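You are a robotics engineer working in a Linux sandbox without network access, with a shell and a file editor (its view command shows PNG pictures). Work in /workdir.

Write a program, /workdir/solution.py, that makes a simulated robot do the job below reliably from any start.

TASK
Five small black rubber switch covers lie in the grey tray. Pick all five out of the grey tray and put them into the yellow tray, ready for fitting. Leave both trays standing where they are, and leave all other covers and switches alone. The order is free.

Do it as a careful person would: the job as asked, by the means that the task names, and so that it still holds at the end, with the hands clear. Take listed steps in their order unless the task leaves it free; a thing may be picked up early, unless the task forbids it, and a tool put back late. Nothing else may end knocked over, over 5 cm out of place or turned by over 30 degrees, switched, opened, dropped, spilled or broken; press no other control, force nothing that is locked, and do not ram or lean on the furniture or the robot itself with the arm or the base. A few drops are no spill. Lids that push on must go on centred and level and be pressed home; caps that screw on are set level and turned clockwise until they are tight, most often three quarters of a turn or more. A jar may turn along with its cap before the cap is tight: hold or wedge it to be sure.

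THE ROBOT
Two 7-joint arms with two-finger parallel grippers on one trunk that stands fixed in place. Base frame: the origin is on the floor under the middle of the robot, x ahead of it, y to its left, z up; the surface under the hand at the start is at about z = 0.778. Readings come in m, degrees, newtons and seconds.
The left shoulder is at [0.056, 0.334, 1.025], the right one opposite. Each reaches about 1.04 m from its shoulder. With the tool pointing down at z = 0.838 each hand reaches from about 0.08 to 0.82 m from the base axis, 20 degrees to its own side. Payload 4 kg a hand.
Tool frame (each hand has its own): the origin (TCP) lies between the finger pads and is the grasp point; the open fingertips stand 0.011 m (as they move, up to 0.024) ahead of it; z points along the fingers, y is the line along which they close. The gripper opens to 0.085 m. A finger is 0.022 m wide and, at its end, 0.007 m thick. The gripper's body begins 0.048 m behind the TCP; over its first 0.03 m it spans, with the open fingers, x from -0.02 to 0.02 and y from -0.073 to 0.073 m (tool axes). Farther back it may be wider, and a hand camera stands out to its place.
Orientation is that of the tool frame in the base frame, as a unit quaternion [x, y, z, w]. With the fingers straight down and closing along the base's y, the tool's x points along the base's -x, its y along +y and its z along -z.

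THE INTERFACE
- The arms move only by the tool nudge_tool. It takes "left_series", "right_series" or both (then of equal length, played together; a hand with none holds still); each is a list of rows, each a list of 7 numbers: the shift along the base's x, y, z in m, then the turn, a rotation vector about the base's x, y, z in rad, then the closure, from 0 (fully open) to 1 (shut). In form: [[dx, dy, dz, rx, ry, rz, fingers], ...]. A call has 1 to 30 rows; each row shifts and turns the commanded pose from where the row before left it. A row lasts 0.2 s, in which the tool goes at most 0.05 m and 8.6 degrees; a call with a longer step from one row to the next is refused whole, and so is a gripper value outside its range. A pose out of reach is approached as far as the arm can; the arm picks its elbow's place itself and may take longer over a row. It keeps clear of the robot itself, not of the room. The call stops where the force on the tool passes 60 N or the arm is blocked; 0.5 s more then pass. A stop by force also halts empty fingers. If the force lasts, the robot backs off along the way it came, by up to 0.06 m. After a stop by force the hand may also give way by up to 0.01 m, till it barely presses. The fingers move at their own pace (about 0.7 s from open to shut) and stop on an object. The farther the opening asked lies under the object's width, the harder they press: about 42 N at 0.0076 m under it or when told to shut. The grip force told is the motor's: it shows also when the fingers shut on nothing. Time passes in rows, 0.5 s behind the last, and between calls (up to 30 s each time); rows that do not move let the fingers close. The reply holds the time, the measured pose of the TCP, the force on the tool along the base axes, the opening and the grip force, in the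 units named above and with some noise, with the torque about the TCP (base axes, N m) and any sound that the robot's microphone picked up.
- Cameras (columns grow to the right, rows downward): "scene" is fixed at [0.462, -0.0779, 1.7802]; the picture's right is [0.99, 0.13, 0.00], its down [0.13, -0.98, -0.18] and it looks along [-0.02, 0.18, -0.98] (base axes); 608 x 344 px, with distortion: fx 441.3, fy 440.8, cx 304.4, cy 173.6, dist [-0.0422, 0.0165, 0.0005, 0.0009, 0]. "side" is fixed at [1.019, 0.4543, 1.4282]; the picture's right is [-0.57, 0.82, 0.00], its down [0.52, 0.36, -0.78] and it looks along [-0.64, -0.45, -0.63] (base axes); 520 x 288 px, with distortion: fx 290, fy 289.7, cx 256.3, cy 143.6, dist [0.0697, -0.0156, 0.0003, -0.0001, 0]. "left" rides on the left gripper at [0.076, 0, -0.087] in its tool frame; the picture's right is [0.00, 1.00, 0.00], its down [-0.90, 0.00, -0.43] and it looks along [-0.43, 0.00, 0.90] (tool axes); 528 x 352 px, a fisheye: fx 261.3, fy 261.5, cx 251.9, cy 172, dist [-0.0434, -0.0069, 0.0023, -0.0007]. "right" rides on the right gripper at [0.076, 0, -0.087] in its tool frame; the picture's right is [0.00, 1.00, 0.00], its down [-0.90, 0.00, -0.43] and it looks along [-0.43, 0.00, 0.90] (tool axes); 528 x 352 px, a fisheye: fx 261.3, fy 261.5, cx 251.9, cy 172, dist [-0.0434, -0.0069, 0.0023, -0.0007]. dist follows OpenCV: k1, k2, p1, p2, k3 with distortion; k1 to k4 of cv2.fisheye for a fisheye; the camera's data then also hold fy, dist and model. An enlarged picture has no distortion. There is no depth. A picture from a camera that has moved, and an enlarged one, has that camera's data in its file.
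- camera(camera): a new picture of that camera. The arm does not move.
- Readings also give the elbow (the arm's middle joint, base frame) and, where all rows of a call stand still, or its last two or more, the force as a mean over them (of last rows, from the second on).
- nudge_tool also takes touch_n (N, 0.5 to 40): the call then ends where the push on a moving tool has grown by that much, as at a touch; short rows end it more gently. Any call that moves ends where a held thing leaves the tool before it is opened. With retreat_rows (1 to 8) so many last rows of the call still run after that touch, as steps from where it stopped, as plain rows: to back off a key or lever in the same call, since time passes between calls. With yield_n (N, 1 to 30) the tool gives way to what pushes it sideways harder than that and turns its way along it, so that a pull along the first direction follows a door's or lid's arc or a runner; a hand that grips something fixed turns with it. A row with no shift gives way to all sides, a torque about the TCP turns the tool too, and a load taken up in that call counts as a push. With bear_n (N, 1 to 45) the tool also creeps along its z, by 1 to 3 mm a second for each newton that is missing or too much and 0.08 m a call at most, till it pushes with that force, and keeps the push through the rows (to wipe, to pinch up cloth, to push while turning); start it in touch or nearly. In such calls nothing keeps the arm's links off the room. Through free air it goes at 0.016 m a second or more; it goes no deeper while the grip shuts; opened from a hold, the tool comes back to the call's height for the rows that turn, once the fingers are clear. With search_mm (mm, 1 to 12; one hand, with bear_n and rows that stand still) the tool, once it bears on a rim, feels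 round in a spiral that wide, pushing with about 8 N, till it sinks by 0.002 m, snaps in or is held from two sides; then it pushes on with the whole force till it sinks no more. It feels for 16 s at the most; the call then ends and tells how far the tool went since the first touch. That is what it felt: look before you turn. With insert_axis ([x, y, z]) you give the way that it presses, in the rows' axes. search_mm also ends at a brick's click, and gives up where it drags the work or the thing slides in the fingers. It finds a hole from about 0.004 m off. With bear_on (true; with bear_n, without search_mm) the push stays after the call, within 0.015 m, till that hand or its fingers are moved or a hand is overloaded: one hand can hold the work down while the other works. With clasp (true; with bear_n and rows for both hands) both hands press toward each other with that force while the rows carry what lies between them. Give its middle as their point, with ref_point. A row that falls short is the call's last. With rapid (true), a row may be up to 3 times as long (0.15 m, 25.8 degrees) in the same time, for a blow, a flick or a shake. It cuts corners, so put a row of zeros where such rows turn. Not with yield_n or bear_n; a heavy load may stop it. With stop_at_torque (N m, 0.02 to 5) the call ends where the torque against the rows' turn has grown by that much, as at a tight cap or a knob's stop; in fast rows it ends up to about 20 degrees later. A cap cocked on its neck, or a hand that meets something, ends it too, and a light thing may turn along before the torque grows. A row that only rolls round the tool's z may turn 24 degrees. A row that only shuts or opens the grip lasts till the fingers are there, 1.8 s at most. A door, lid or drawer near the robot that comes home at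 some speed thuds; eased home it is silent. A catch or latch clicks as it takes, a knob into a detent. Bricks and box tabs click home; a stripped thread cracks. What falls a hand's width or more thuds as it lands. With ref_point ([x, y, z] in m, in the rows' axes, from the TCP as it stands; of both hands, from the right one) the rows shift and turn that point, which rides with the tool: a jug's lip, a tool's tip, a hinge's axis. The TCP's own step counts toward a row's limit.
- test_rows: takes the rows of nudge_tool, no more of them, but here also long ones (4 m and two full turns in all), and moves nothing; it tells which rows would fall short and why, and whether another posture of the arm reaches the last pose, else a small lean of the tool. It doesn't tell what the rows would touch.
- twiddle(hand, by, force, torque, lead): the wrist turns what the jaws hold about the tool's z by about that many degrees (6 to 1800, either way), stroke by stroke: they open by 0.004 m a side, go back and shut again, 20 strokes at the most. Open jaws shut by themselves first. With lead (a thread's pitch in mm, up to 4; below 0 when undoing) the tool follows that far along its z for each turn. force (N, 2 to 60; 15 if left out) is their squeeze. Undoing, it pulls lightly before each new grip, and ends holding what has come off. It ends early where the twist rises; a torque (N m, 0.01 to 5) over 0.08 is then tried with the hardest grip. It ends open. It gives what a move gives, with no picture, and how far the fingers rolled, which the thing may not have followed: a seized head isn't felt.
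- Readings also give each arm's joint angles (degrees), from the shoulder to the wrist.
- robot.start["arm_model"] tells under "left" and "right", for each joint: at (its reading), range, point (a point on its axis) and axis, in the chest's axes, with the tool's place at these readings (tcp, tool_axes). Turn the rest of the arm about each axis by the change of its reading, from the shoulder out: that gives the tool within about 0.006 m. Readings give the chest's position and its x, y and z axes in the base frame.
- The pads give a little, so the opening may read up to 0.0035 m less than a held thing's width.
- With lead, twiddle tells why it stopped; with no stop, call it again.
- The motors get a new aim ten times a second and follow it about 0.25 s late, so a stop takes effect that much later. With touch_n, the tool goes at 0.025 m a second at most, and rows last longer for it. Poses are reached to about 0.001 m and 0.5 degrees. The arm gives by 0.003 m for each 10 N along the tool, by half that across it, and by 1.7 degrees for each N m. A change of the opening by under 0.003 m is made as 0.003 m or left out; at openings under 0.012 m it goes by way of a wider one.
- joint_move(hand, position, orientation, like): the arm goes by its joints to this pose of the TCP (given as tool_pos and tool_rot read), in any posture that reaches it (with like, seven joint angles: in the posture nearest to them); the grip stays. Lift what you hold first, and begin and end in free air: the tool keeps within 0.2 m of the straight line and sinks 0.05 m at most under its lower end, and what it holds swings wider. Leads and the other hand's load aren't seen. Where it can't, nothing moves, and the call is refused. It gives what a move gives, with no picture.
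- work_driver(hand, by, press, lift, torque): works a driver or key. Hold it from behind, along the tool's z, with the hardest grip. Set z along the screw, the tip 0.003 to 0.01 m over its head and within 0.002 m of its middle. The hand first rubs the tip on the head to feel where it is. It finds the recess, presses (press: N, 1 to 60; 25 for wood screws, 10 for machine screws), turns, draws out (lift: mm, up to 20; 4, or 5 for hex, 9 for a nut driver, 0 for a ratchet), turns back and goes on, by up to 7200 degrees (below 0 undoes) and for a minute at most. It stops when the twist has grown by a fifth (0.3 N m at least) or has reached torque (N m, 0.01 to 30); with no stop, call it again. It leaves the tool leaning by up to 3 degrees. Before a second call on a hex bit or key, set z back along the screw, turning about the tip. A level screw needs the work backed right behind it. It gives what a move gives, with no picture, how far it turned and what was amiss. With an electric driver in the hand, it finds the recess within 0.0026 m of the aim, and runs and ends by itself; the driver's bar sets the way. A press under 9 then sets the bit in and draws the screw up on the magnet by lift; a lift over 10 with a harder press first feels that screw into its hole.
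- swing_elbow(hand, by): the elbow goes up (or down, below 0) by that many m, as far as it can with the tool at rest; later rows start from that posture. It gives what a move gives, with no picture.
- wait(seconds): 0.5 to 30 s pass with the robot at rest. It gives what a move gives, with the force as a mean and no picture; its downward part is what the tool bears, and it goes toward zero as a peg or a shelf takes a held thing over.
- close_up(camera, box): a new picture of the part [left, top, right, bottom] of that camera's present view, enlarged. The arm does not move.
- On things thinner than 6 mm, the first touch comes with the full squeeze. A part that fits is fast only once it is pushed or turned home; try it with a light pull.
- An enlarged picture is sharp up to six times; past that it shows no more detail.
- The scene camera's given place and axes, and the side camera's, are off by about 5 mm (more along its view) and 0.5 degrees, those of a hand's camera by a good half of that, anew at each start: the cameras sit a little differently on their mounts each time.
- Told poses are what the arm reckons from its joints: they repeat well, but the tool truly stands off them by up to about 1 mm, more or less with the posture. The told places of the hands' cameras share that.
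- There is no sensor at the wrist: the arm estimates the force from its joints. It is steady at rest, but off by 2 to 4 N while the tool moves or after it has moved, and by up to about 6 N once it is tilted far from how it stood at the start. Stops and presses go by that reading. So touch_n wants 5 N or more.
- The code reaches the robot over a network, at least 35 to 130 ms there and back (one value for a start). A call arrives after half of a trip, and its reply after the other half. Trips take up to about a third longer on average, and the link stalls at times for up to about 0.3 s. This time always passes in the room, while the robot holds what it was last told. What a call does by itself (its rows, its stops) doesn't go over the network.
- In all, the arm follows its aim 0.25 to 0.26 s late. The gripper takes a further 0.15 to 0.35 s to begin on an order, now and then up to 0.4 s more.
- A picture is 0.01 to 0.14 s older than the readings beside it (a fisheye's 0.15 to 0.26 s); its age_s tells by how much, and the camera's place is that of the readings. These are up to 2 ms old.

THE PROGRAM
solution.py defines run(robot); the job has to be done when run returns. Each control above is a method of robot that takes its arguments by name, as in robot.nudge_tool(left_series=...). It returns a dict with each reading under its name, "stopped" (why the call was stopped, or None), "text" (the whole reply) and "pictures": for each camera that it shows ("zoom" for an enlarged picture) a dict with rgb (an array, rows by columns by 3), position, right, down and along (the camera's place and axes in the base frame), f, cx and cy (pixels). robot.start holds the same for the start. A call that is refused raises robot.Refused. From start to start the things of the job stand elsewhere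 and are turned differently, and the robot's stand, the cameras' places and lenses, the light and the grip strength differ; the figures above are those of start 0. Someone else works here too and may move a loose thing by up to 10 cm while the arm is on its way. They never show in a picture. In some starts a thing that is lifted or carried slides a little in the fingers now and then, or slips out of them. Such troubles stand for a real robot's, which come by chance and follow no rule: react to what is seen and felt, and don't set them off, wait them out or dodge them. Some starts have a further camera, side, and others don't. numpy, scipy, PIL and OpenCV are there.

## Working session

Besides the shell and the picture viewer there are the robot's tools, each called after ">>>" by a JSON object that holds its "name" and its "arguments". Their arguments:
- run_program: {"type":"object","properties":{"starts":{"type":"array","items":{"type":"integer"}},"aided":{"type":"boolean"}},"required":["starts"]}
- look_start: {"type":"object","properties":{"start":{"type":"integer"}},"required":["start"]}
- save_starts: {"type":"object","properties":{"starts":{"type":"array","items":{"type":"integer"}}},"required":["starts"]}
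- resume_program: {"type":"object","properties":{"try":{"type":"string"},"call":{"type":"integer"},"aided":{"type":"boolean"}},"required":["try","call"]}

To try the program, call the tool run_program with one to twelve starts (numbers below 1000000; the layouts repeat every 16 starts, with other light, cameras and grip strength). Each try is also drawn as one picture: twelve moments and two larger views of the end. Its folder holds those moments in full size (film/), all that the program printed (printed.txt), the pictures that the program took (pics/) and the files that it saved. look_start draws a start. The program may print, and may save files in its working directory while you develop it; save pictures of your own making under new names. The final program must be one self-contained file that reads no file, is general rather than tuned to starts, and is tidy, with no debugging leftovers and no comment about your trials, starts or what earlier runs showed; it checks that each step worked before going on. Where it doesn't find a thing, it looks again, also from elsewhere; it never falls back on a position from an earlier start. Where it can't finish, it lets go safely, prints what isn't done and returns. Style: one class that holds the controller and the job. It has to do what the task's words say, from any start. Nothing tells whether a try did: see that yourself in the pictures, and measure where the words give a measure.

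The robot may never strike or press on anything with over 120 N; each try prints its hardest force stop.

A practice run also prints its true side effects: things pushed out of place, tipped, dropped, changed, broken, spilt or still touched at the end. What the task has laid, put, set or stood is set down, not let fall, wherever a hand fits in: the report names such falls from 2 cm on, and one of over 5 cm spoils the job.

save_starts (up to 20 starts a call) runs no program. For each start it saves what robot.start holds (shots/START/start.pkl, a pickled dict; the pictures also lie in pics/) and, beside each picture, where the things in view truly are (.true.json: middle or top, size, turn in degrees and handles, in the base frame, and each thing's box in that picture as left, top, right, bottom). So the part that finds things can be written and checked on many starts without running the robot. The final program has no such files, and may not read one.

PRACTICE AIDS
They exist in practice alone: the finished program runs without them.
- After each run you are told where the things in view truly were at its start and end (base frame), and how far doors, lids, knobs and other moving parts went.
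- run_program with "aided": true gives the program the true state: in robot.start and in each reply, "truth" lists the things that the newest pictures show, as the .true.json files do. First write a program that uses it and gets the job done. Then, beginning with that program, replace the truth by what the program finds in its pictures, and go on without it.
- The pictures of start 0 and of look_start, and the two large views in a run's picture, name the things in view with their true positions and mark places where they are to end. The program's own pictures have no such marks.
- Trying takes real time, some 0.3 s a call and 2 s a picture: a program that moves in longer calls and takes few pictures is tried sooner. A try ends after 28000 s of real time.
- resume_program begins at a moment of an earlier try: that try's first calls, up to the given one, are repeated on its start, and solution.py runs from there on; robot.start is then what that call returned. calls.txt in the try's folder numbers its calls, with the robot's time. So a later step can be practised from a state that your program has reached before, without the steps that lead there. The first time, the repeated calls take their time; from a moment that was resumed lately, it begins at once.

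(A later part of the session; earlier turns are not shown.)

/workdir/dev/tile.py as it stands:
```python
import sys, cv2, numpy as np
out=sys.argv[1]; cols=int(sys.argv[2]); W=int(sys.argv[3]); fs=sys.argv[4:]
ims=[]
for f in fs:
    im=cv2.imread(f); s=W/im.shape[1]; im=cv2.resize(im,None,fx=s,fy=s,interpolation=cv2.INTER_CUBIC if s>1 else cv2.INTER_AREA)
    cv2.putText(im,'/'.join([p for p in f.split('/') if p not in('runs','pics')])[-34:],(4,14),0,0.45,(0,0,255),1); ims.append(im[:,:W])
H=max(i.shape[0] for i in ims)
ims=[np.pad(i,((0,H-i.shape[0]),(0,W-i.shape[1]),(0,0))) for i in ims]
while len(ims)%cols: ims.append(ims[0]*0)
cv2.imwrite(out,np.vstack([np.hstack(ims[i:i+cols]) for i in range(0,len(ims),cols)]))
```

View /workdir/dev/t.png

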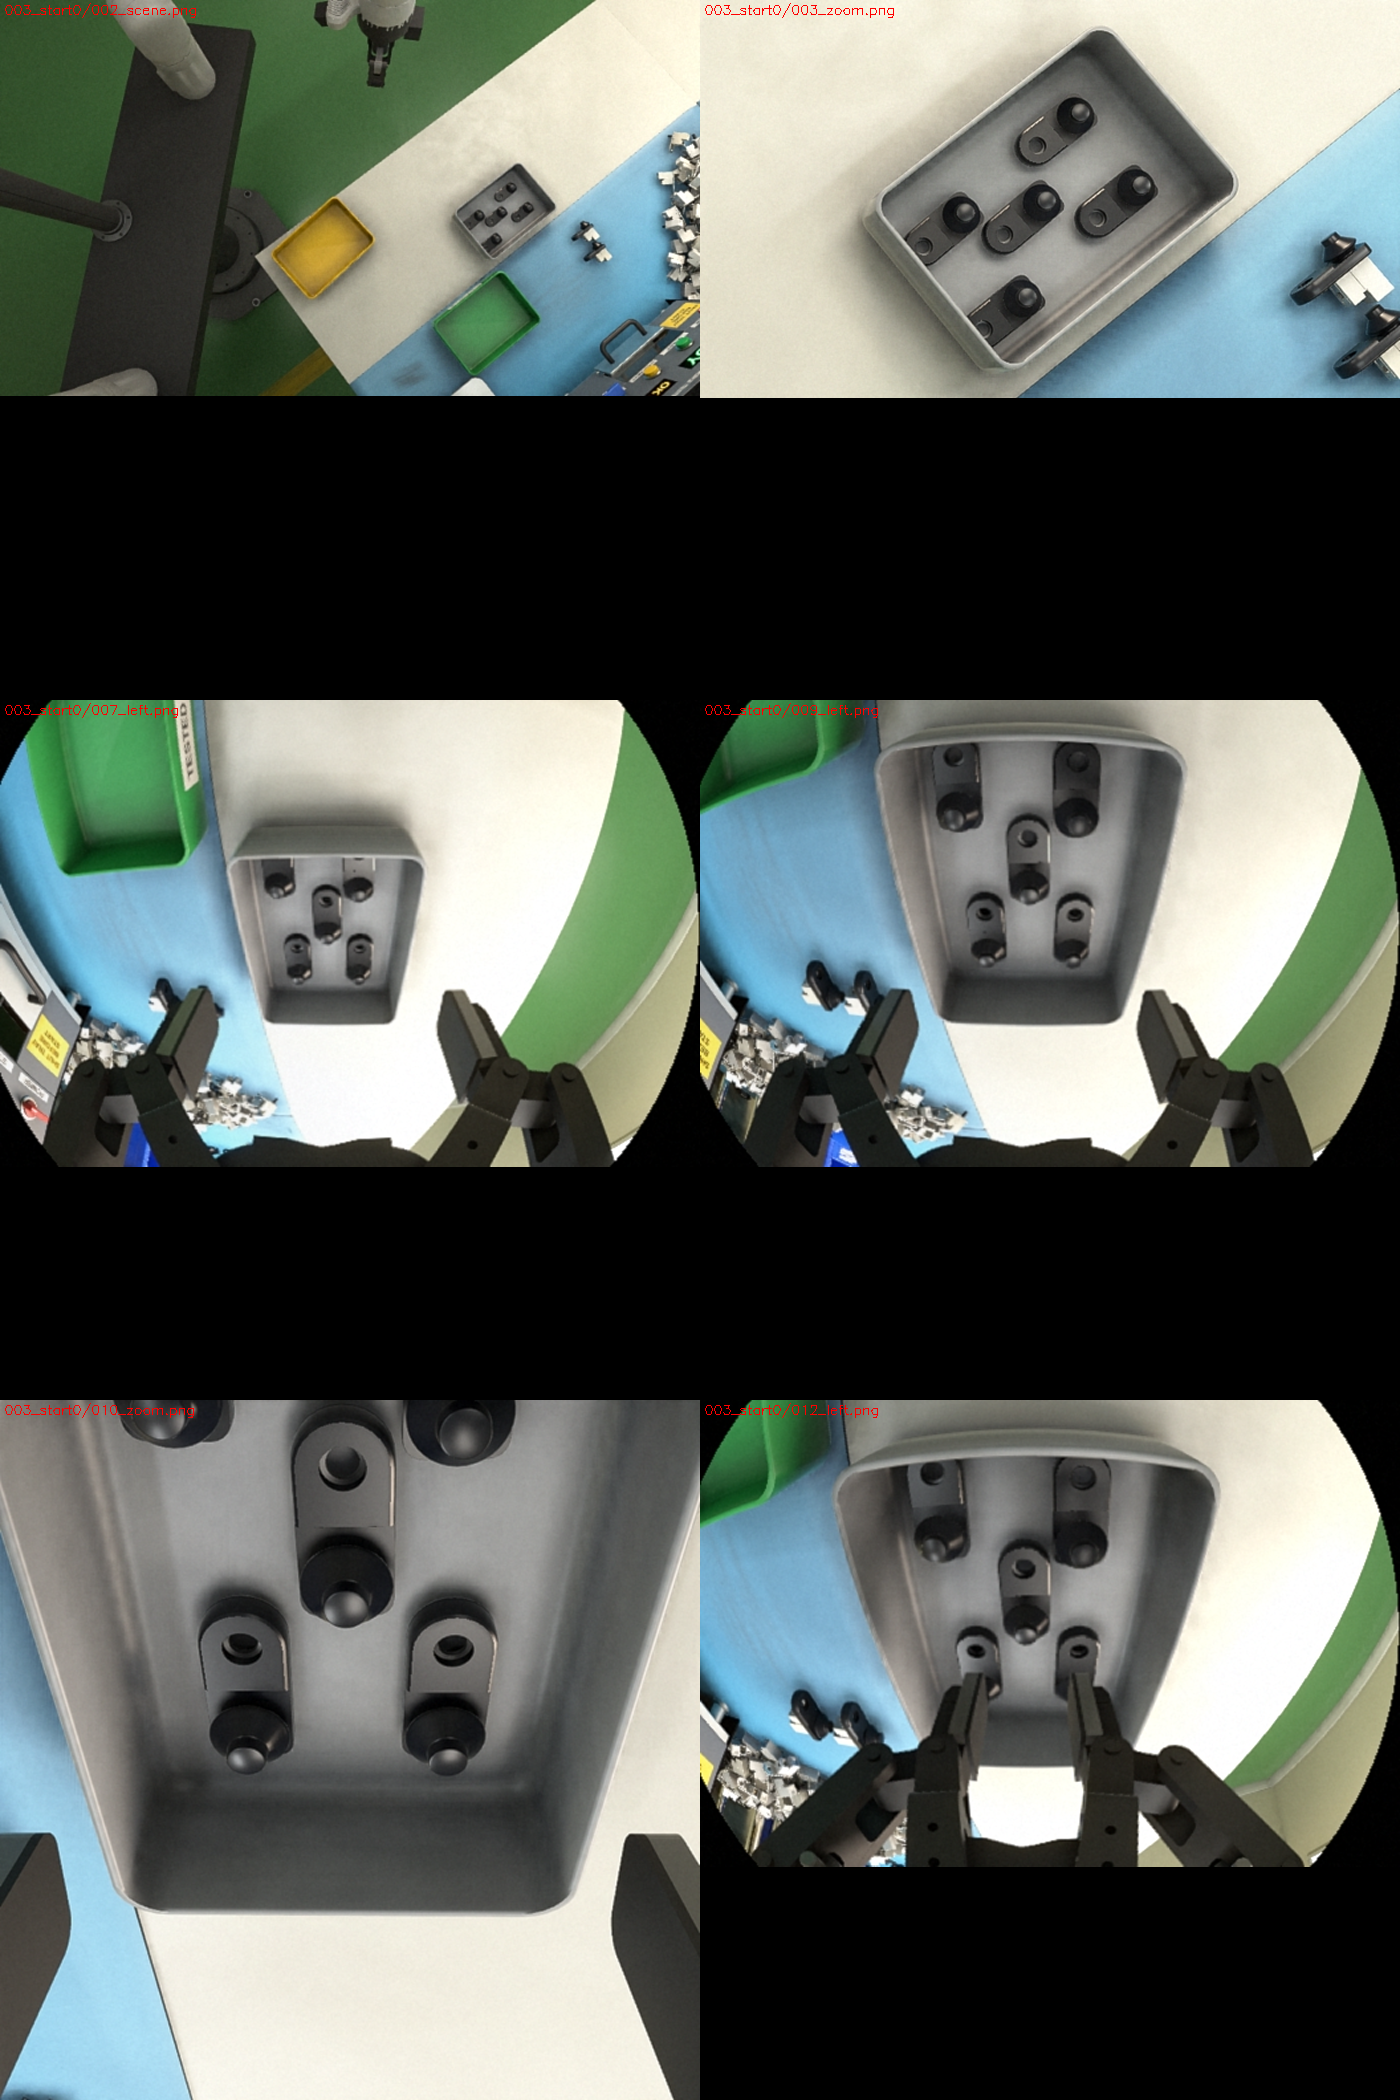

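View /workdir/dev/t2.png

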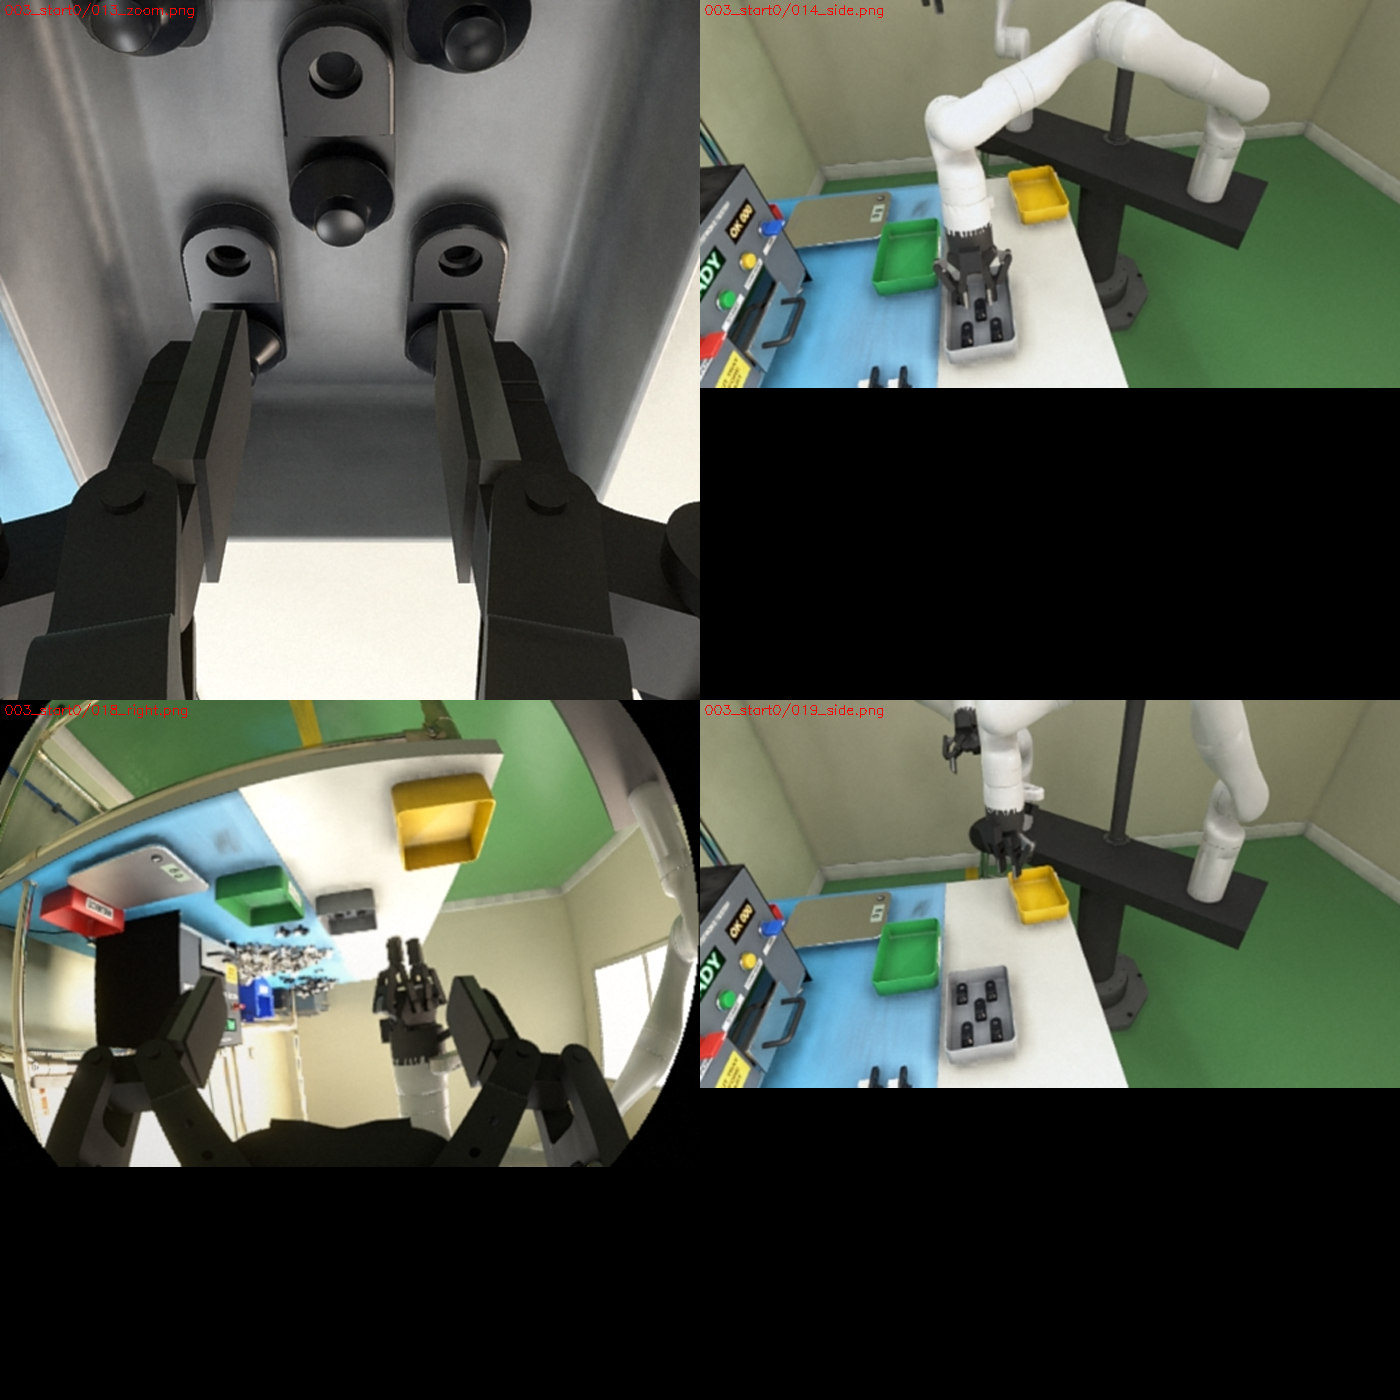

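```bash
cd /workdir; cat > dev/base.py <<'E'
import numpy as np, pickle
from scipy.spatial.transform import Rotation as Rot
np.set_printoptions(precision=4, suppress=True, linewidth=150)
def ori(yaw, lean=0, roll=0):
    return Rot.from_euler('z', yaw, degrees=True)*Rot.from_euler('y', -lean, degrees=True)*Rot.from_euler('x', roll, degrees=True)*Rot.from_quat([0,1,0,0])
class B:
    def __init__(s, robot):
        s.r=robot; s.cur=robot.start; s.grip={'left':0,'right':0}
    def go(s, hand, pos, R1=None, w=None, step=0.04, **kw):
        cur=s.cur
        p0=np.array(cur[hand+'_tool_pos']); R0=Rot.from_quat(cur[hand+'_tool_rot'])
        if w is not None: s.grip[hand]=float(np.clip(1-w/0.085,0,1))
        if R1 is None: R1=R0
        if pos is None: pos=p0
        d=np.array(pos)-p0; rv=(R1*R0.inv()).as_rotvec()
        n=int(max(np.linalg.norm(d)/step, np.degrees(np.linalg.norm(rv))/8))+1
        rows=[list(d/n)+list(rv/n)+[s.grip[hand]]]*n
        s.cur=s.r.nudge_tool(**{hand+'_series': rows}, **kw)
        if s.cur['stopped']: print('STOP',s.cur['stopped'])
        return s.cur
    def w(s, hand, w):
        s.grip[hand]=float(np.clip(1-w/0.085,0,1))
        s.cur=s.r.nudge_tool(**{hand+'_series': [[0]*6+[s.grip[hand]]]})
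    def st(s, tag, hand='left'):
        c=s.cur
        print(tag, c['time'], c[hand+'_tool_pos'], 'F',c[hand+'_contact_force'],'w',c[hand+'_gripper_width'],'gf',c[hand+'_grasp_force'], [l for l in c['text'].split('\n') if not l.startswith(('left_','right_','chest','time','left joints','right joints'))])
    def truth(s, cam, name):
        r=s.r.camera(camera=cam)
        return [t for t in r['truth'] if name in t['name']]
E
cat dev/base.py > solution.py; cat >> solution.py <<'E'
def run(robot):
    b=B(robot)
    b.go('right',[0.25,-0.45,1.15],ori(-20))
    b.cur=robot.joint_move(hand='left', position=[0.5,0.05,0.95], orientation=list(ori(45).as_quat()), like=[30,40,0,70,0,70,100])
    y=b.truth('side','yellow')[0]; c=np.array(y['centre']); yaw=y['yaw']
    u=np.array([np.cos(np.radians(yaw)),np.sin(np.radians(yaw)),0]); v=np.array([-u[1],u[0],0])
    R=ori(yaw)
    b.go('left',[c[0],c[1],0.87],R,w=0.03)
    b.go('left',[c[0],c[1],0.82],R,w=0.03)
    b.go('left',[c[0],c[1],0.795],R,w=0.03,step=0.003,touch_n=5); b.st('floor touch')
    b.go('left',[c[0],c[1],0.87],R)
    sign=-1
    for z in [0.84,0.835,0.83,0.825,0.82,0.815,0.81,0.806]:
        y=b.truth('side','yellow')[0]; c=np.array(y['centre']); c[2]=z
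        b.go('left',c,R)
        d=0.04 if z>0.822 else 0.032
        b.go('left',c+sign*d*v,R,step=0.005); b.st('push')
        p=np.array(b.cur['left_tool_pos'])
        y=b.truth('side','yellow')[0]; c2=np.array(y['centre'])
        print('z',z,'tcp to centre',(p-c2)@v*sign,'moved',(c2-c)@v*sign,y['yaw'],y['tilt'])
        b.go('left',c,R)
        sign=-sign
    b.go('left',[0.5,0.0,1.0],ori(0),w=0.03)
    b.go('left',[0.5,0.0,1.0],ori(90),w=0.03)
    # side view of the gripper
    b.cur=robot.joint_move(hand='right', position=[0.45,-0.17,1.0], orientation=list((Rot.from_euler('z',90,degrees=True)*ori(0,80)).as_quat()))
    robot.wait(seconds=0.5)
    robot.camera(camera='right')
    robot.close_up(camera='right',box=[200,100,400,300])
E
```

```text
(no output)
```

>>> {"name": "run_program", "arguments": {"starts": [0], "aided": true}}

```text
start 0: the program ran to its end; ended at 62 s after 53 calls; force stops 0; side effects: none; picture: runs/004_start0/film.png
truly, at the start (base frame, m): new rubber cover middle [0.726, 0.103, 0.79], turned -133.0 degrees; yellow rework tray middle [0.396, -0.003, 0.8], turned 50.0 degrees; new rubber cover middle [0.741, 0.156, 0.79], turned -135.0 degrees; new rubber cover middle [0.682, 0.091, 0.79], turned -133.0 degrees; new rubber cover middle [0.778, 0.119, 0.79], turned -135.0 degrees; new rubber cover middle [0.72, 0.049, 0.79], turned -135.0 degrees; grey counting tray middle [0.735, 0.113, 0.8], turned -135.0 degrees
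truly, at the end (base frame, m): new rubber cover middle [0.726, 0.103, 0.79], turned -133.0 degrees; yellow rework tray middle [0.388, 0.006, 0.8], turned 50.0 degrees; new rubber cover middle [0.741, 0.156, 0.79], turned -135.0 degrees; new rubber cover middle [0.682, 0.091, 0.79], turned -133.0 degrees; new rubber cover middle [0.778, 0.119, 0.79], turned -135.0 degrees; new rubber cover middle [0.72, 0.049, 0.79], turned -135.0 degrees; parts scale tare button middle [0.632, -0.314, 0.799], slid to -0.0 (shut 0.0, open 0.002); green OK tray middle [0.718, -0.102, 0.802], turned -135.0 degrees; grey counting tray middle [0.735, 0.113, 0.8], turned -135.0 degrees; parts scale middle [0.732, -0.336, 0.789], turned -135.0 degrees; tester's air valve middle [0.886, -0.186, 0.968], turned to 90.0 degrees (shut 0.0, open 90.0)
truly, parts that move: parts scale tare button slides from 0 (shut) to 2 (open) mm: -0 at the start, -0 to -0 on the way, -0 at the end; tester's air valve turns from 0 (shut) to 90 (open) degrees: 90 at the start, 90 to 90 on the way, 90 at the end
STOP stopped in row 8 (left hand): the force on the tool changed by as much as was asked; the commanded pose now lies on the row's line, as far along as the tool got
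floor touch 12.6 [0.3969, -0.0035, 0.805] F [-0.2, 0.9, -1.6] w 0.0295 gf 0.0 ["stopped in row 8 (left hand): the force on the tool changed by as much as was asked; the commanded pose now lies on the row's line, as far along as the tool got"]
push 16.6 [0.4269, -0.0288, 0.8403] F [1.3, 1.4, -0.4] w 0.0295 gf 0.2 []
z 0.84 tcp to centre 0.03461936541106705 moved 0.005635328211222072 50.0 0
push 20.8 [0.3697, 0.0185, 0.8344] F [1.4, 0.7, -0.3] w 0.0295 gf 0.0 []
z 0.835 tcp to centre 0.028331574251067682 moved 0.011270656422444144 51.0 0
push 24.9 [0.4229, -0.0248, 0.8307] F [-0.1, 0.4, -0.1] w 0.0295 gf 0.0 []
z 0.83 tcp to centre 0.02886078036641254 moved 0.011393913255876584 50.0 0
push 29.2 [0.3699, 0.0194, 0.8244] F [0.6, 0.0, 0.5] w 0.0295 gf 0.1 []
z 0.825 tcp to centre 0.028114086601475206 moved 0.012036700865563124 50.0 0
push 33.0 [0.4168, -0.0188, 0.8198] F [0.9, 1.2, -1.3] w 0.0295 gf 0.0 []
z 0.82 tcp to centre 0.028784175922100648 moved 0.003583708548730015 50.0 0
push 36.6 [0.3701, 0.0208, 0.8152] F [0.6, 0.7, 0.0] w 0.0295 gf 0.1 []
z 0.815 tcp to centre 0.02821799275672604 moved 0.004226496158416554 50.0 0
push 40.2 [0.4154, -0.0168, 0.81] F [1.6, 1.6, -1.7] w 0.0295 gf 0.1 []
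z 0.81 tcp to centre 0.02783497053516651 moved 0.002817664105611036 50.0 0
push 43.8 [0.3691, 0.0216, 0.8061] F [0.9, 0.9, -1.8] w 0.0295 gf 0.1 []
z 0.806 tcp to centre 0.02450572668605872 moved 0.007810204707146569 50.0 0
```

```bash
cd /workdir; cat dev/base.py > solution.py; cat >> solution.py <<'E'
def run(robot):
    b=B(robot)
    th=robot.start['truth']
    b.go('right',[0.25,-0.45,1.15],ori(-20))
    b.cur=robot.joint_move(hand='left', position=[0.62,0.05,0.93], orientation=list(ori(45).as_quat()), like=[21,60,0,40,0,80,100])
    def cov(p):
        L=b.truth('side','new rubber'); 
        return min(L,key=lambda t:np.linalg.norm(np.array(t['centre'][:2])-p[:2])) if L else None
    g=[t for t in th if 'grey' in t['name']][0]; gc=np.array(g['centre'])
    y=cov(gc); c=np.array(y['centre']); yaw=y['yaw']
    u=np.array([np.cos(np.radians(yaw)),np.sin(np.radians(yaw)),0]); v=np.array([-u[1],u[0],0])
    def at(p,z): return np.array([p[0],p[1],z])
    R=ori(yaw+180)
    b.go('left',at(c,0.87),R,w=0.034)
    b.go('left',at(c,0.83),R)
    b.go('left',at(c,0.808),R,step=0.005); b.st('down')
    b.w('left',0.0); b.st('grip'); print(cov(c))
    b.go('left',at(c,0.87),R,step=0.01); b.st('lift'); print(cov(c))
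    robot.camera(camera='left'); robot.close_up(camera='left',box=[170,170,330,330])
    yc=np.array([0.396,-0.003,0])
    b.go('left',at(yc,0.87),R,step=0.03); b.st('carry')
    b.go('left',at(yc,0.82),R); b.go('left',at(yc,0.8085),R,step=0.004); b.st('low')
    b.w('left',0.034); b.st('open')
    b.go('left',at(yc,0.85),R); y=cov(yc); print(y)
    c=np.array(y['centre']); yaw=y['yaw']
    u=np.array([np.cos(np.radians(yaw)),np.sin(np.radians(yaw)),0])
    boot=c-0.014*u
    robot.close_up(camera='left',box=[170,100,330,260])
    for k,R in enumerate([ori(yaw+180),ori(yaw+270)]):
        b.go('left',at(boot,0.85),R,w=0.034)
        for z in ([0.829,0.826,0.823,0.820,0.817,0.814,0.811] if k==0 else [0.823,0.820,0.817]):
            b.go('left',at(boot,z),R,step=0.006)
            b.w('left',0.0); b.st('grip z=%.3f'%z)
            robot.close_up(camera='left',box=[190,180,310,300])
            print(cov(boot))
            b.w('left',0.034)
    b.go('left',at(boot,0.819),R,step=0.006)
    b.w('left',0.0); b.st('grip')
    b.go('left',at(boot,0.87),R,step=0.01); b.st('lift'); print(cov(boot))
    robot.close_up(camera='left',box=[170,170,330,330])
    b.go('left',at(boot,0.82),R,step=0.006); b.w('left',0.034)
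    b.go('left',at(boot,0.87),R,step=0.01); print(cov(boot))
E
python3 dev/tile.py dev/t.png 2 700 $(ls runs/004_start0/pics/*.png | tail -2)
```

```text
(no output)
```

>>> {"name": "run_program", "arguments": {"starts": [0], "aided": true}}

```text
start 0: the program ran to its end; ended at 74 s after 80 calls; force stops 0; side effects: none; picture: runs/005_start0/film.png
truly, at the start (base frame, m): new rubber cover middle [0.726, 0.103, 0.79], turned -133.0 degrees; yellow rework tray middle [0.396, -0.003, 0.8], turned 50.0 degrees; new rubber cover middle [0.741, 0.156, 0.79], turned -135.0 degrees; new rubber cover middle [0.682, 0.091, 0.79], turned -133.0 degrees; new rubber cover middle [0.778, 0.119, 0.79], turned -135.0 degrees; new rubber cover middle [0.72, 0.049, 0.79], turned -135.0 degrees; grey counting tray middle [0.735, 0.113, 0.8], turned -135.0 degrees
truly, at the end (base frame, m): new rubber cover middle [0.397, -0.004, 0.79], turned -133.0 degrees; yellow rework tray middle [0.396, -0.004, 0.8], turned 50.0 degrees; new rubber cover middle [0.741, 0.156, 0.79], turned -135.0 degrees; new rubber cover middle [0.682, 0.091, 0.79], turned -133.0 degrees; new rubber cover middle [0.778, 0.119, 0.79], turned -135.0 degrees; new rubber cover middle [0.72, 0.049, 0.79], turned -135.0 degrees; cover's boot middle [0.406, 0.006, 0.8], slid to 0.0 (shut 0.0, open 0.004); cover's boot middle [0.692, 0.101, 0.8], slid to 0.0 (shut 0.0, open 0.004); cover's boot middle [0.729, 0.059, 0.8], slid to 0.0 (shut 0.0, open 0.004); green OK tray middle [0.718, -0.102, 0.802], turned -135.0 degrees; grey counting tray middle [0.735, 0.114, 0.8], turned -135.0 degrees; cover's boot middle [0.787, 0.129, 0.8], slid to 0.0 (shut 0.0, open 0.004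)
truly, parts that move: tester's air valve turns from 0 (shut) to 90 (open) degrees: 90 at the start, 90 to 90 on the way, 90 at the end; count reset button slides from 0 (shut) to 4 (open) mm: -0 at the start, -0 to -0 on the way, -0 at the end; parts scale tare button slides from 0 (shut) to 2 (open) mm: -0 at the start, -0 to -0 on the way, -0 at the end; start button slides from 0 (shut) to 4 (open) mm: -0 at the start, -0 to -0 on the way, -0 at the end; tester's power switch turns from 0 (shut) to 90 (open) degrees: 90 at the start, 90 to 90 on the way, 90 at the end; cover's boot slides from 0 (shut) to 4 (open) mm: 0 at the start, 0 to 0.7 on the way, 0 at the end
z=0.826 29.9 [0.4056, 0.0054, 0.8261] F [0.0, -0.4, 0.0] w 0.0 gf 34.0 []
{'name': 'new rubber cover', 'centre': [0.396, -0.004, 0.79], 'size': [0.05, 0.022, 0.015], 'yaw': -133.0, 'tilt': 0, 'foot_top_z': [0.782, 0.797]}
grip z=0.823 33.3 [0.4053, 0.0067, 0.8224] F [-0.2, -0.1, -0.2] w 0.0092 gf 42.0 []
{'name': 'new rubber cover', 'centre': [0.396, -0.003, 0.79], 'size': [0.05, 0.022, 0.015], 'yaw': -133.0, 'tilt': 3, 'foot_top_z': [0.782, 0.798]}
grip z=0.820 36.9 [0.4053, 0.0059, 0.8205] F [0.1, 0.0, -0.4] w 0.01 gf 41.7 []
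{'name': 'new rubber cover', 'centre': [0.396, -0.004, 0.79], 'size': [0.05, 0.022, 0.015], 'yaw': -133.0, 'tilt': 0, 'foot_top_z': [0.782, 0.797]}
grip z=0.817 40.5 [0.4064, 0.0061, 0.8201] F [0.5, 0.7, 3.7] w 0.01 gf 42.2 []
{'name': 'new rubber cover', 'centre': [0.397, -0.004, 0.79], 'size': [0.05, 0.022, 0.015], 'yaw': -133.0, 'tilt': 0, 'foot_top_z': [0.782, 0.797]}
grip z=0.814 44.4 [0.4052, 0.0058, 0.8111] F [0.7, 0.5, 0.5] w 0.0204 gf 41.5 []
{'name': 'new rubber cover', 'centre': [0.396, -0.004, 0.79], 'size': [0.05, 0.022, 0.015], 'yaw': -133.0, 'tilt': 0, 'foot_top_z': [0.782, 0.797]}
grip z=0.811 48.1 [0.4054, 0.0059, 0.812] F [1.2, 1.1, -1.9] w 0.0204 gf 41.2 []
{'name': 'new rubber cover', 'centre': [0.396, -0.004, 0.79], 'size': [0.05, 0.022, 0.015], 'yaw': -132.0, 'tilt': 0, 'foot_top_z': [0.782, 0.797]}
grip z=0.823 55.7 [0.4058, 0.0066, 0.8229] F [0.0, 0.8, -0.1] w 0.0096 gf 42.2 []
{'name': 'new rubber cover', 'centre': [0.397, -0.003, 0.79], 'size': [0.05, 0.022, 0.015], 'yaw': -132.0, 'tilt': 1, 'foot_top_z': [0.782, 0.798]}
grip z=0.820 59.4 [0.4056, 0.0069, 0.8201] F [0.2, 1.4, -0.8] w 0.0103 gf 42.1 []
{'name': 'new rubber cover', 'centre': [0.397, -0.003, 0.79], 'size': [0.05, 0.022, 0.015], 'yaw': -132.0, 'tilt': 0, 'foot_top_z': [0.782, 0.797]}
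grip z=0.817 62.8 [0.4057, 0.0048, 0.8196] F [0.1, 0.6, 5.2] w 0.0103 gf 42.4 []
{'name': 'new rubber cover', 'centre': [0.396, -0.005, 0.79], 'size': [0.05, 0.022, 0.015], 'yaw': -133.0, 'tilt': 0, 'foot_top_z': [0.782, 0.797]}
grip 66.7 [0.4058, 0.0065, 0.8202] F [0.1, 0.7, 4.5] w 0.0103 gf 42.0 []
lift 68.2 [0.4052, 0.0059, 0.8668] F [0.0, 0.4, -1.1] w 0.0103 gf 42.0 []
{'name': 'new rubber cover', 'centre': [0.396, -0.004, 0.837], 'size': [0.05, 0.022, 0.015], 'yaw': -132.0, 'tilt': 1, 'foot_top_z': [0.829, 0.845]}
{'name': 'new rubber cover', 'centre': [0.397, -0.004, 0.79], 'size': [0.05, 0.022, 0.015], 'yaw': -133.0, 'tilt': 0, 'foot_top_z': [0.782, 0.797]}
```

View /workdir/dev/t.png

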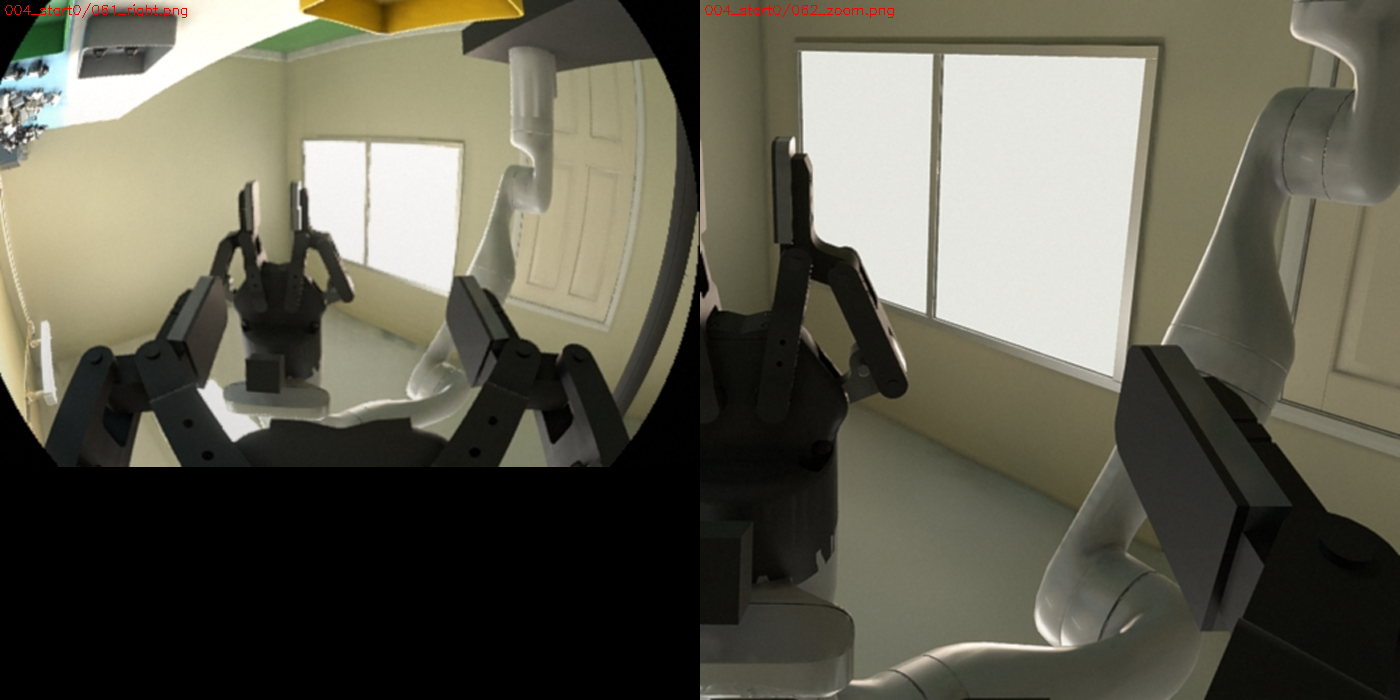

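```bash
cd /workdir; head -16 runs/005_start0/printed.txt | cut -c1-220;  python3 dev/tile.py dev/t.png 4 380 $(ls runs/005_start0/pics/*zoom.png runs/005_start0/pics/*left.png | grep -v 000_ | sort)
```

```text
down 11.9 [0.7262, 0.1037, 0.8074] F [0.0, 1.2, -2.2] w 0.0336 gf 0.0 []
grip 13.2 [0.7262, 0.1035, 0.8077] F [0.4, 1.0, -2.2] w 0.0223 gf 41.4 []
{'name': 'new rubber cover', 'centre': [0.726, 0.104, 0.79], 'size': [0.05, 0.022, 0.015], 'yaw': -133.0, 'tilt': 0, 'foot_top_z': [0.782, 0.798]}
lift 15.3 [0.7259, 0.1031, 0.8697] F [0.7, 0.6, -0.9] w 0.0223 gf 41.7 []
{'name': 'new rubber cover', 'centre': [0.726, 0.103, 0.852], 'size': [0.05, 0.022, 0.015], 'yaw': -133.0, 'tilt': 0, 'foot_top_z': [0.844, 0.86]}
carry 18.5 [0.3963, -0.0022, 0.8705] F [0.2, 0.7, -0.6] w 0.0223 gf 41.7 []
low 20.6 [0.3964, -0.0034, 0.8095] F [1.3, 1.0, 2.4] w 0.0223 gf 42.0 []
open 21.8 [0.3961, -0.0032, 0.8086] F [1.2, 1.1, 0.1] w 0.0343 gf 0.0 []
{'name': 'new rubber cover', 'centre': [0.396, -0.004, 0.79], 'size': [0.05, 0.022, 0.015], 'yaw': -133.0, 'tilt': 0, 'foot_top_z': [0.782, 0.797]}
grip z=0.829 26.3 [0.4063, 0.0065, 0.8293] F [0.1, -0.3, -0.3] w 0.0 gf 33.2 []
{'name': 'new rubber cover', 'centre': [0.396, -0.004, 0.79], 'size': [0.05, 0.022, 0.015], 'yaw': -133.0, 'tilt': 0, 'foot_top_z': [0.782, 0.797]}
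grip z=0.826 29.9 [0.4056, 0.0054, 0.8261] F [0.0, -0.4, 0.0] w 0.0 gf 34.0 []
{'name': 'new rubber cover', 'centre': [0.396, -0.004, 0.79], 'size': [0.05, 0.022, 0.015], 'yaw': -133.0, 'tilt': 0, 'foot_top_z': [0.782, 0.797]}
grip z=0.823 33.3 [0.4053, 0.0067, 0.8224] F [-0.2, -0.1, -0.2] w 0.0092 gf 42.0 []
{'name': 'new rubber cover', 'centre': [0.396, -0.003, 0.79], 'size': [0.05, 0.022, 0.015], 'yaw': -133.0, 'tilt': 3, 'foot_top_z': [0.782, 0.798]}
grip z=0.820 36.9 [0.4053, 0.0059, 0.8205] F [0.1, 0.0, -0.4] w 0.01 gf 41.7 []
```

View /workdir/dev/t.png

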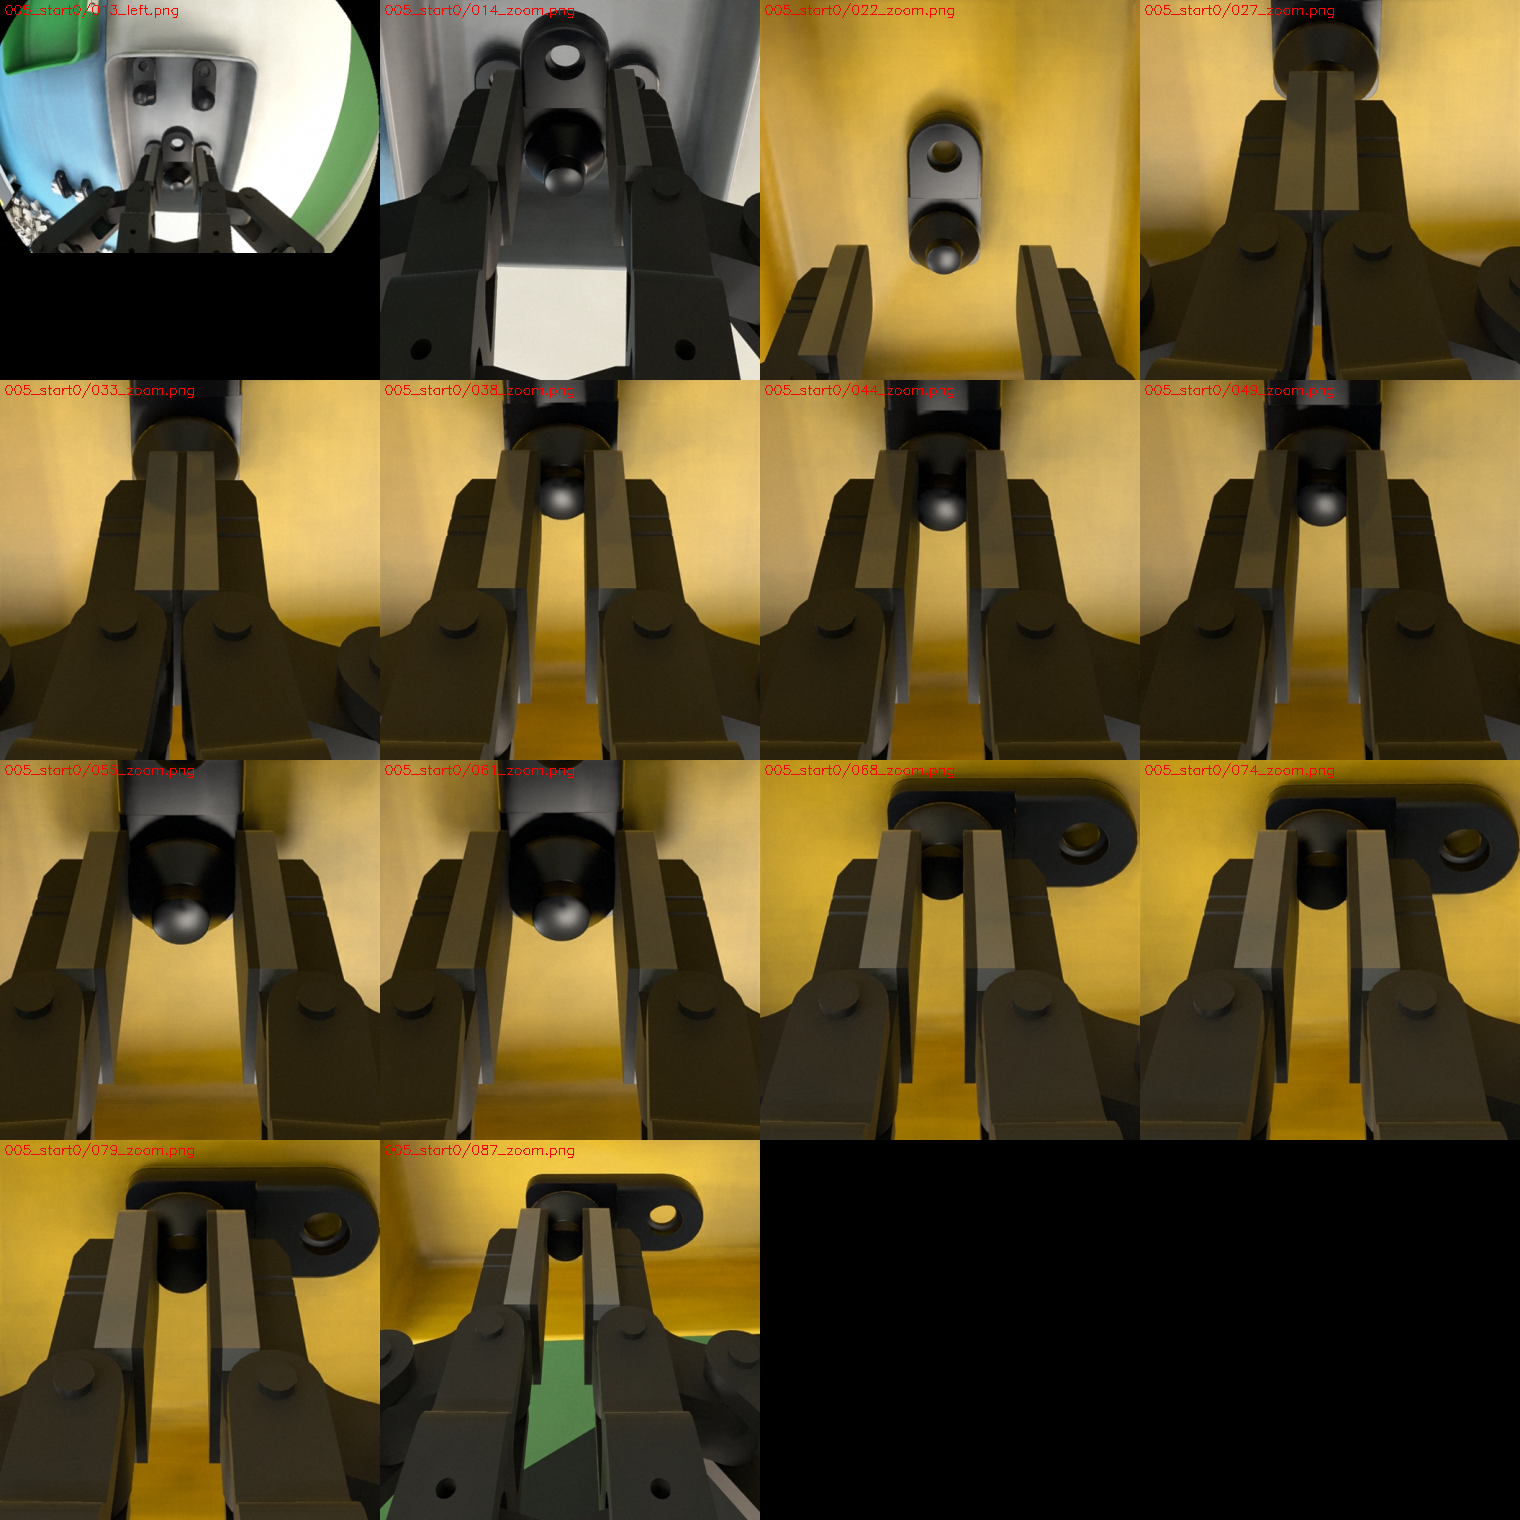

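```bash
cd /workdir; cat > dev/aided.py <<'E'
import numpy as np, pickle
from scipy.spatial.transform import Rotation as Rot
np.set_printoptions(precision=4, suppress=True, linewidth=150)
def ori(yaw, lean=0):
    return Rot.from_euler('z', yaw, degrees=True)*Rot.from_euler('y', -lean, degrees=True)*Rot.from_quat([0,1,0,0])
def U(yaw): return np.array([np.cos(np.radians(yaw)),np.sin(np.radians(yaw)),0])
SH=np.array([0.06,0.33,1.025])
def az(p): return np.degrees(np.arctan2(p[1]-SH[1],p[0]-SH[0]))
def reach(p,yaw,lean): return np.linalg.norm(p-0.3095*ori(yaw,lean).as_matrix()[:,2]-SH)
class B:
    def __init__(s, robot):
        s.r=robot; s.cur=robot.start; s.g=0; s.log=[]; s.known={}
    def go(s,p=None,yaw=None,lean=None,w=None,step=0.04,**kw):
        p=s.p if p is None else np.array(p,float); yaw=s.yaw if yaw is None else yaw; lean=s.lean if lean is None else lean
        if w is not None: s.g=float(np.clip(1-w/0.085,0,1))
        n=int(max(np.linalg.norm(p-s.p)/step,np.hypot(yaw-s.yaw,lean-s.lean)/8))+1
        Rs=[ori(s.yaw+(yaw-s.yaw)*i/n,s.lean+(lean-s.lean)*i/n) for i in range(n+1)]
        rows=[list((p-s.p)/n)+list((Rs[i+1]*Rs[i].inv()).as_rotvec())+[s.g] for i in range(n)]
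        for i in range(0,n,30): s.cur=s.r.nudge_tool(left_series=rows[i:i+30],**kw)
        s.p,s.yaw,s.lean=p,yaw,lean
        if s.cur['stopped'] or 'out of reach' in s.cur['text']: s.p=np.array(s.cur['left_tool_pos'])
    def st(s, tag, hand='left'):
        c=s.cur
        print(tag, c['time'], np.array(c['left_tool_pos'])-s.p, 'F',c[hand+'_contact_force'],'w',c[hand+'_gripper_width'],'gf',c[hand+'_grasp_force'], [l for l in c['text'].split('\n') if not l.startswith(('left_','right_','chest','time','left joints','right joints'))])
    def pic(s,tag,cam='left',box=None):
        r=s.r.close_up(camera=cam,box=box) if box else s.r.camera(camera=cam)
        p=list(r['pictures'].values())[0]
        s.log.append(dict(tag=tag,pic=p,truth=r['truth'],cur={k:v for k,v in s.cur.items() if k not in('pictures','truth')}))
        s.see(r['truth'])
        return r['truth']
    def see(s,th):
        for t in th:
            if 'tray' in t['name']:
                k=s.known.get(t['name'])
                if k and np.linalg.norm(np.subtract(k['centre'],t['centre']))>0.0025: print('MOVED',s.cur['time'],t['name'],k['centre'],k['yaw'],t['centre'],t['yaw'])
                s.known[t['name']]=t
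    def tray(s,n): return [t for k,t in s.known.items() if n in k][0]
def local(t,p):
    d=np.array(p)-t['centre']; return np.array([d@U(t['yaw']),d@U(t['yaw']+90)])
def inside(t,c): l=local(t,c['centre']); return abs(l[0])<0.085 and abs(l[1])<0.06
def pickyaw(p,y,period,near):
    c=[y+period*k for k in range(-8,9) if 40<y+period*k-az(p)<320]
    return min(c,key=lambda a:abs(a-near))
def run(robot):
    b=B(robot)
    try: job(robot,b)
    finally: pickle.dump(b.log,open('log.pkl','wb'))
def job(robot,b):
    b.see(robot.start['truth'])
    robot.joint_move(hand='right',position=[0.25,-0.45,1.15],orientation=list(ori(0).as_quat()))
    b.p=np.array([0.35,0.45,1.1]); b.yaw=180; b.lean=0
    b.cur=robot.joint_move(hand='left', position=list(b.p), orientation=list(ori(180).as_quat()), like=[-20,5,0,100,0,75,20])
    print(b.cur['left_joint angles'])
    b.pic('scene','scene')
    def view(t,h=0.2):
        c=np.array(t['centre']); c[2]=0.823+h
        yaw=pickyaw(c,t['yaw'],90,az(c)+180)
        R=ori(yaw,-22); p=c-R.apply([0.076,0,-0.087])-0.01*U(yaw)
        b.go(p,yaw,-22); b.go()
    slots=[(0.047,0.026),(-0.047,-0.026),(0.047,-0.026),(-0.047,0.026),(0,0)]
    k=0
    for it in range(8):
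        if it==0:
            view(b.tray('yellow')); b.pic('yellow0'); b.pic('yellow0z',box=[112,10,392,290])
        b.go(w=0.085); view(b.tray('grey')); b.st('view')
        if it==0: b.pic('grey')
        th=b.pic('greyz',box=[112,10,392,290])
        g=b.tray('grey'); y=b.tray('yellow')
        cs=[t for t in th if t['name']=='new rubber cover' and not inside(y,t)]
        print([(np.round(local(g,c['centre']),3).tolist(),c['yaw'],c['tilt']) for c in cs])
        cs=[c for c in cs if c['tilt']<10]
        if not cs: break
        c=min(cs,key=lambda c:abs(local(g,c['centre'])[1]))
        p=np.array(c['centre']); zf=c['foot_top_z'][0]
        boot=inside(g,c) and abs(local(g,p)[1])>0.029
        if boot: p=p-0.014*U(c['yaw']); yaw=pickyaw(p,c['yaw']+90,180,az(p)+180); tip=0.014; w=0.03
        else: yaw=pickyaw(p,c['yaw'],180,az(p)+180); tip=0.0035; w=0.028
        p[2]=zf+tip
        for lean in [0,-4,-8,-12,-16,-20]:
            tcp=p-0.0235*ori(yaw,lean).as_matrix()[:,2]+[0,0,0.008*abs(np.sin(np.radians(lean)))]
            if reach(np.r_[tcp[:2],0.875],yaw,lean)<0.722: break
        b.go([tcp[0],tcp[1],0.86],yaw,lean,w=w); b.go(); b.st('hover')
        th=b.pic('hover',box=[152,100,352,300])
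        c2=min([t for t in th if t['name']=='new rubber cover'] or [c],key=lambda t:np.linalg.norm(np.subtract(t['centre'],c['centre'])))
        if np.linalg.norm(np.subtract(c2['centre'],c['centre']))>0.003: print('COVER MOVED',c,c2); continue
        b.go(tcp,step=0.008,touch_n=6); b.st('down')
        b.go(w=0); b.st('grip')
        b.go([tcp[0],tcp[1],0.833+tcp[2]-zf],step=0.015); b.st('lift')
        if b.cur['left_gripper_width']<0.005: b.pic('lost'); continue
        y=b.tray('yellow')
        def target(y):
            s=np.array(y['centre'])+slots[k][0]*U(y['yaw'])+slots[k][1]*U(y['yaw']+90)
            d=pickyaw(s,y['yaw']+yaw-c['yaw'],180,az(s)+180)-yaw
            s=s+Rot.from_euler('z',d,degrees=True).apply(tcp-c['centre']); s[2]=b.p[2]
            return s,yaw+d
        s,y2=target(y)
        b.go(s,y2,step=0.03); b.go(); b.st('carry')
        th=b.pic('held')
        print([(c['centre'],c['yaw'],c['tilt']) for c in th if c['name']=='new rubber cover'])
        if b.cur['left_gripper_width']<0.005: b.pic('lost','scene'); b.go([b.p[0],b.p[1],0.95]); print(b.pic('lost')); continue
        y=b.tray('yellow'); s2,y3=target(y)
        if np.linalg.norm(s2-s)>0.002: b.go(s2,y3)
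        b.go([b.p[0],b.p[1],0.782+tcp[2]-zf+0.001],step=0.008,touch_n=6); b.st('set')
        b.go(w=0.02 if boot else 0.029)
        b.go([b.p[0],b.p[1],0.87],step=0.02); k+=1
        if k==5: break
    b.go(w=0.085); view(b.tray('yellow')); th=b.pic('end',box=[112,10,392,290]); y=b.tray('yellow')
    print('END',[(np.round(local(y,c['centre']),3).tolist(),c['tilt']) for c in th if c['name']=='new rubber cover'])
E
cp dev/aided.py solution.py
```

```text
(no output)
```

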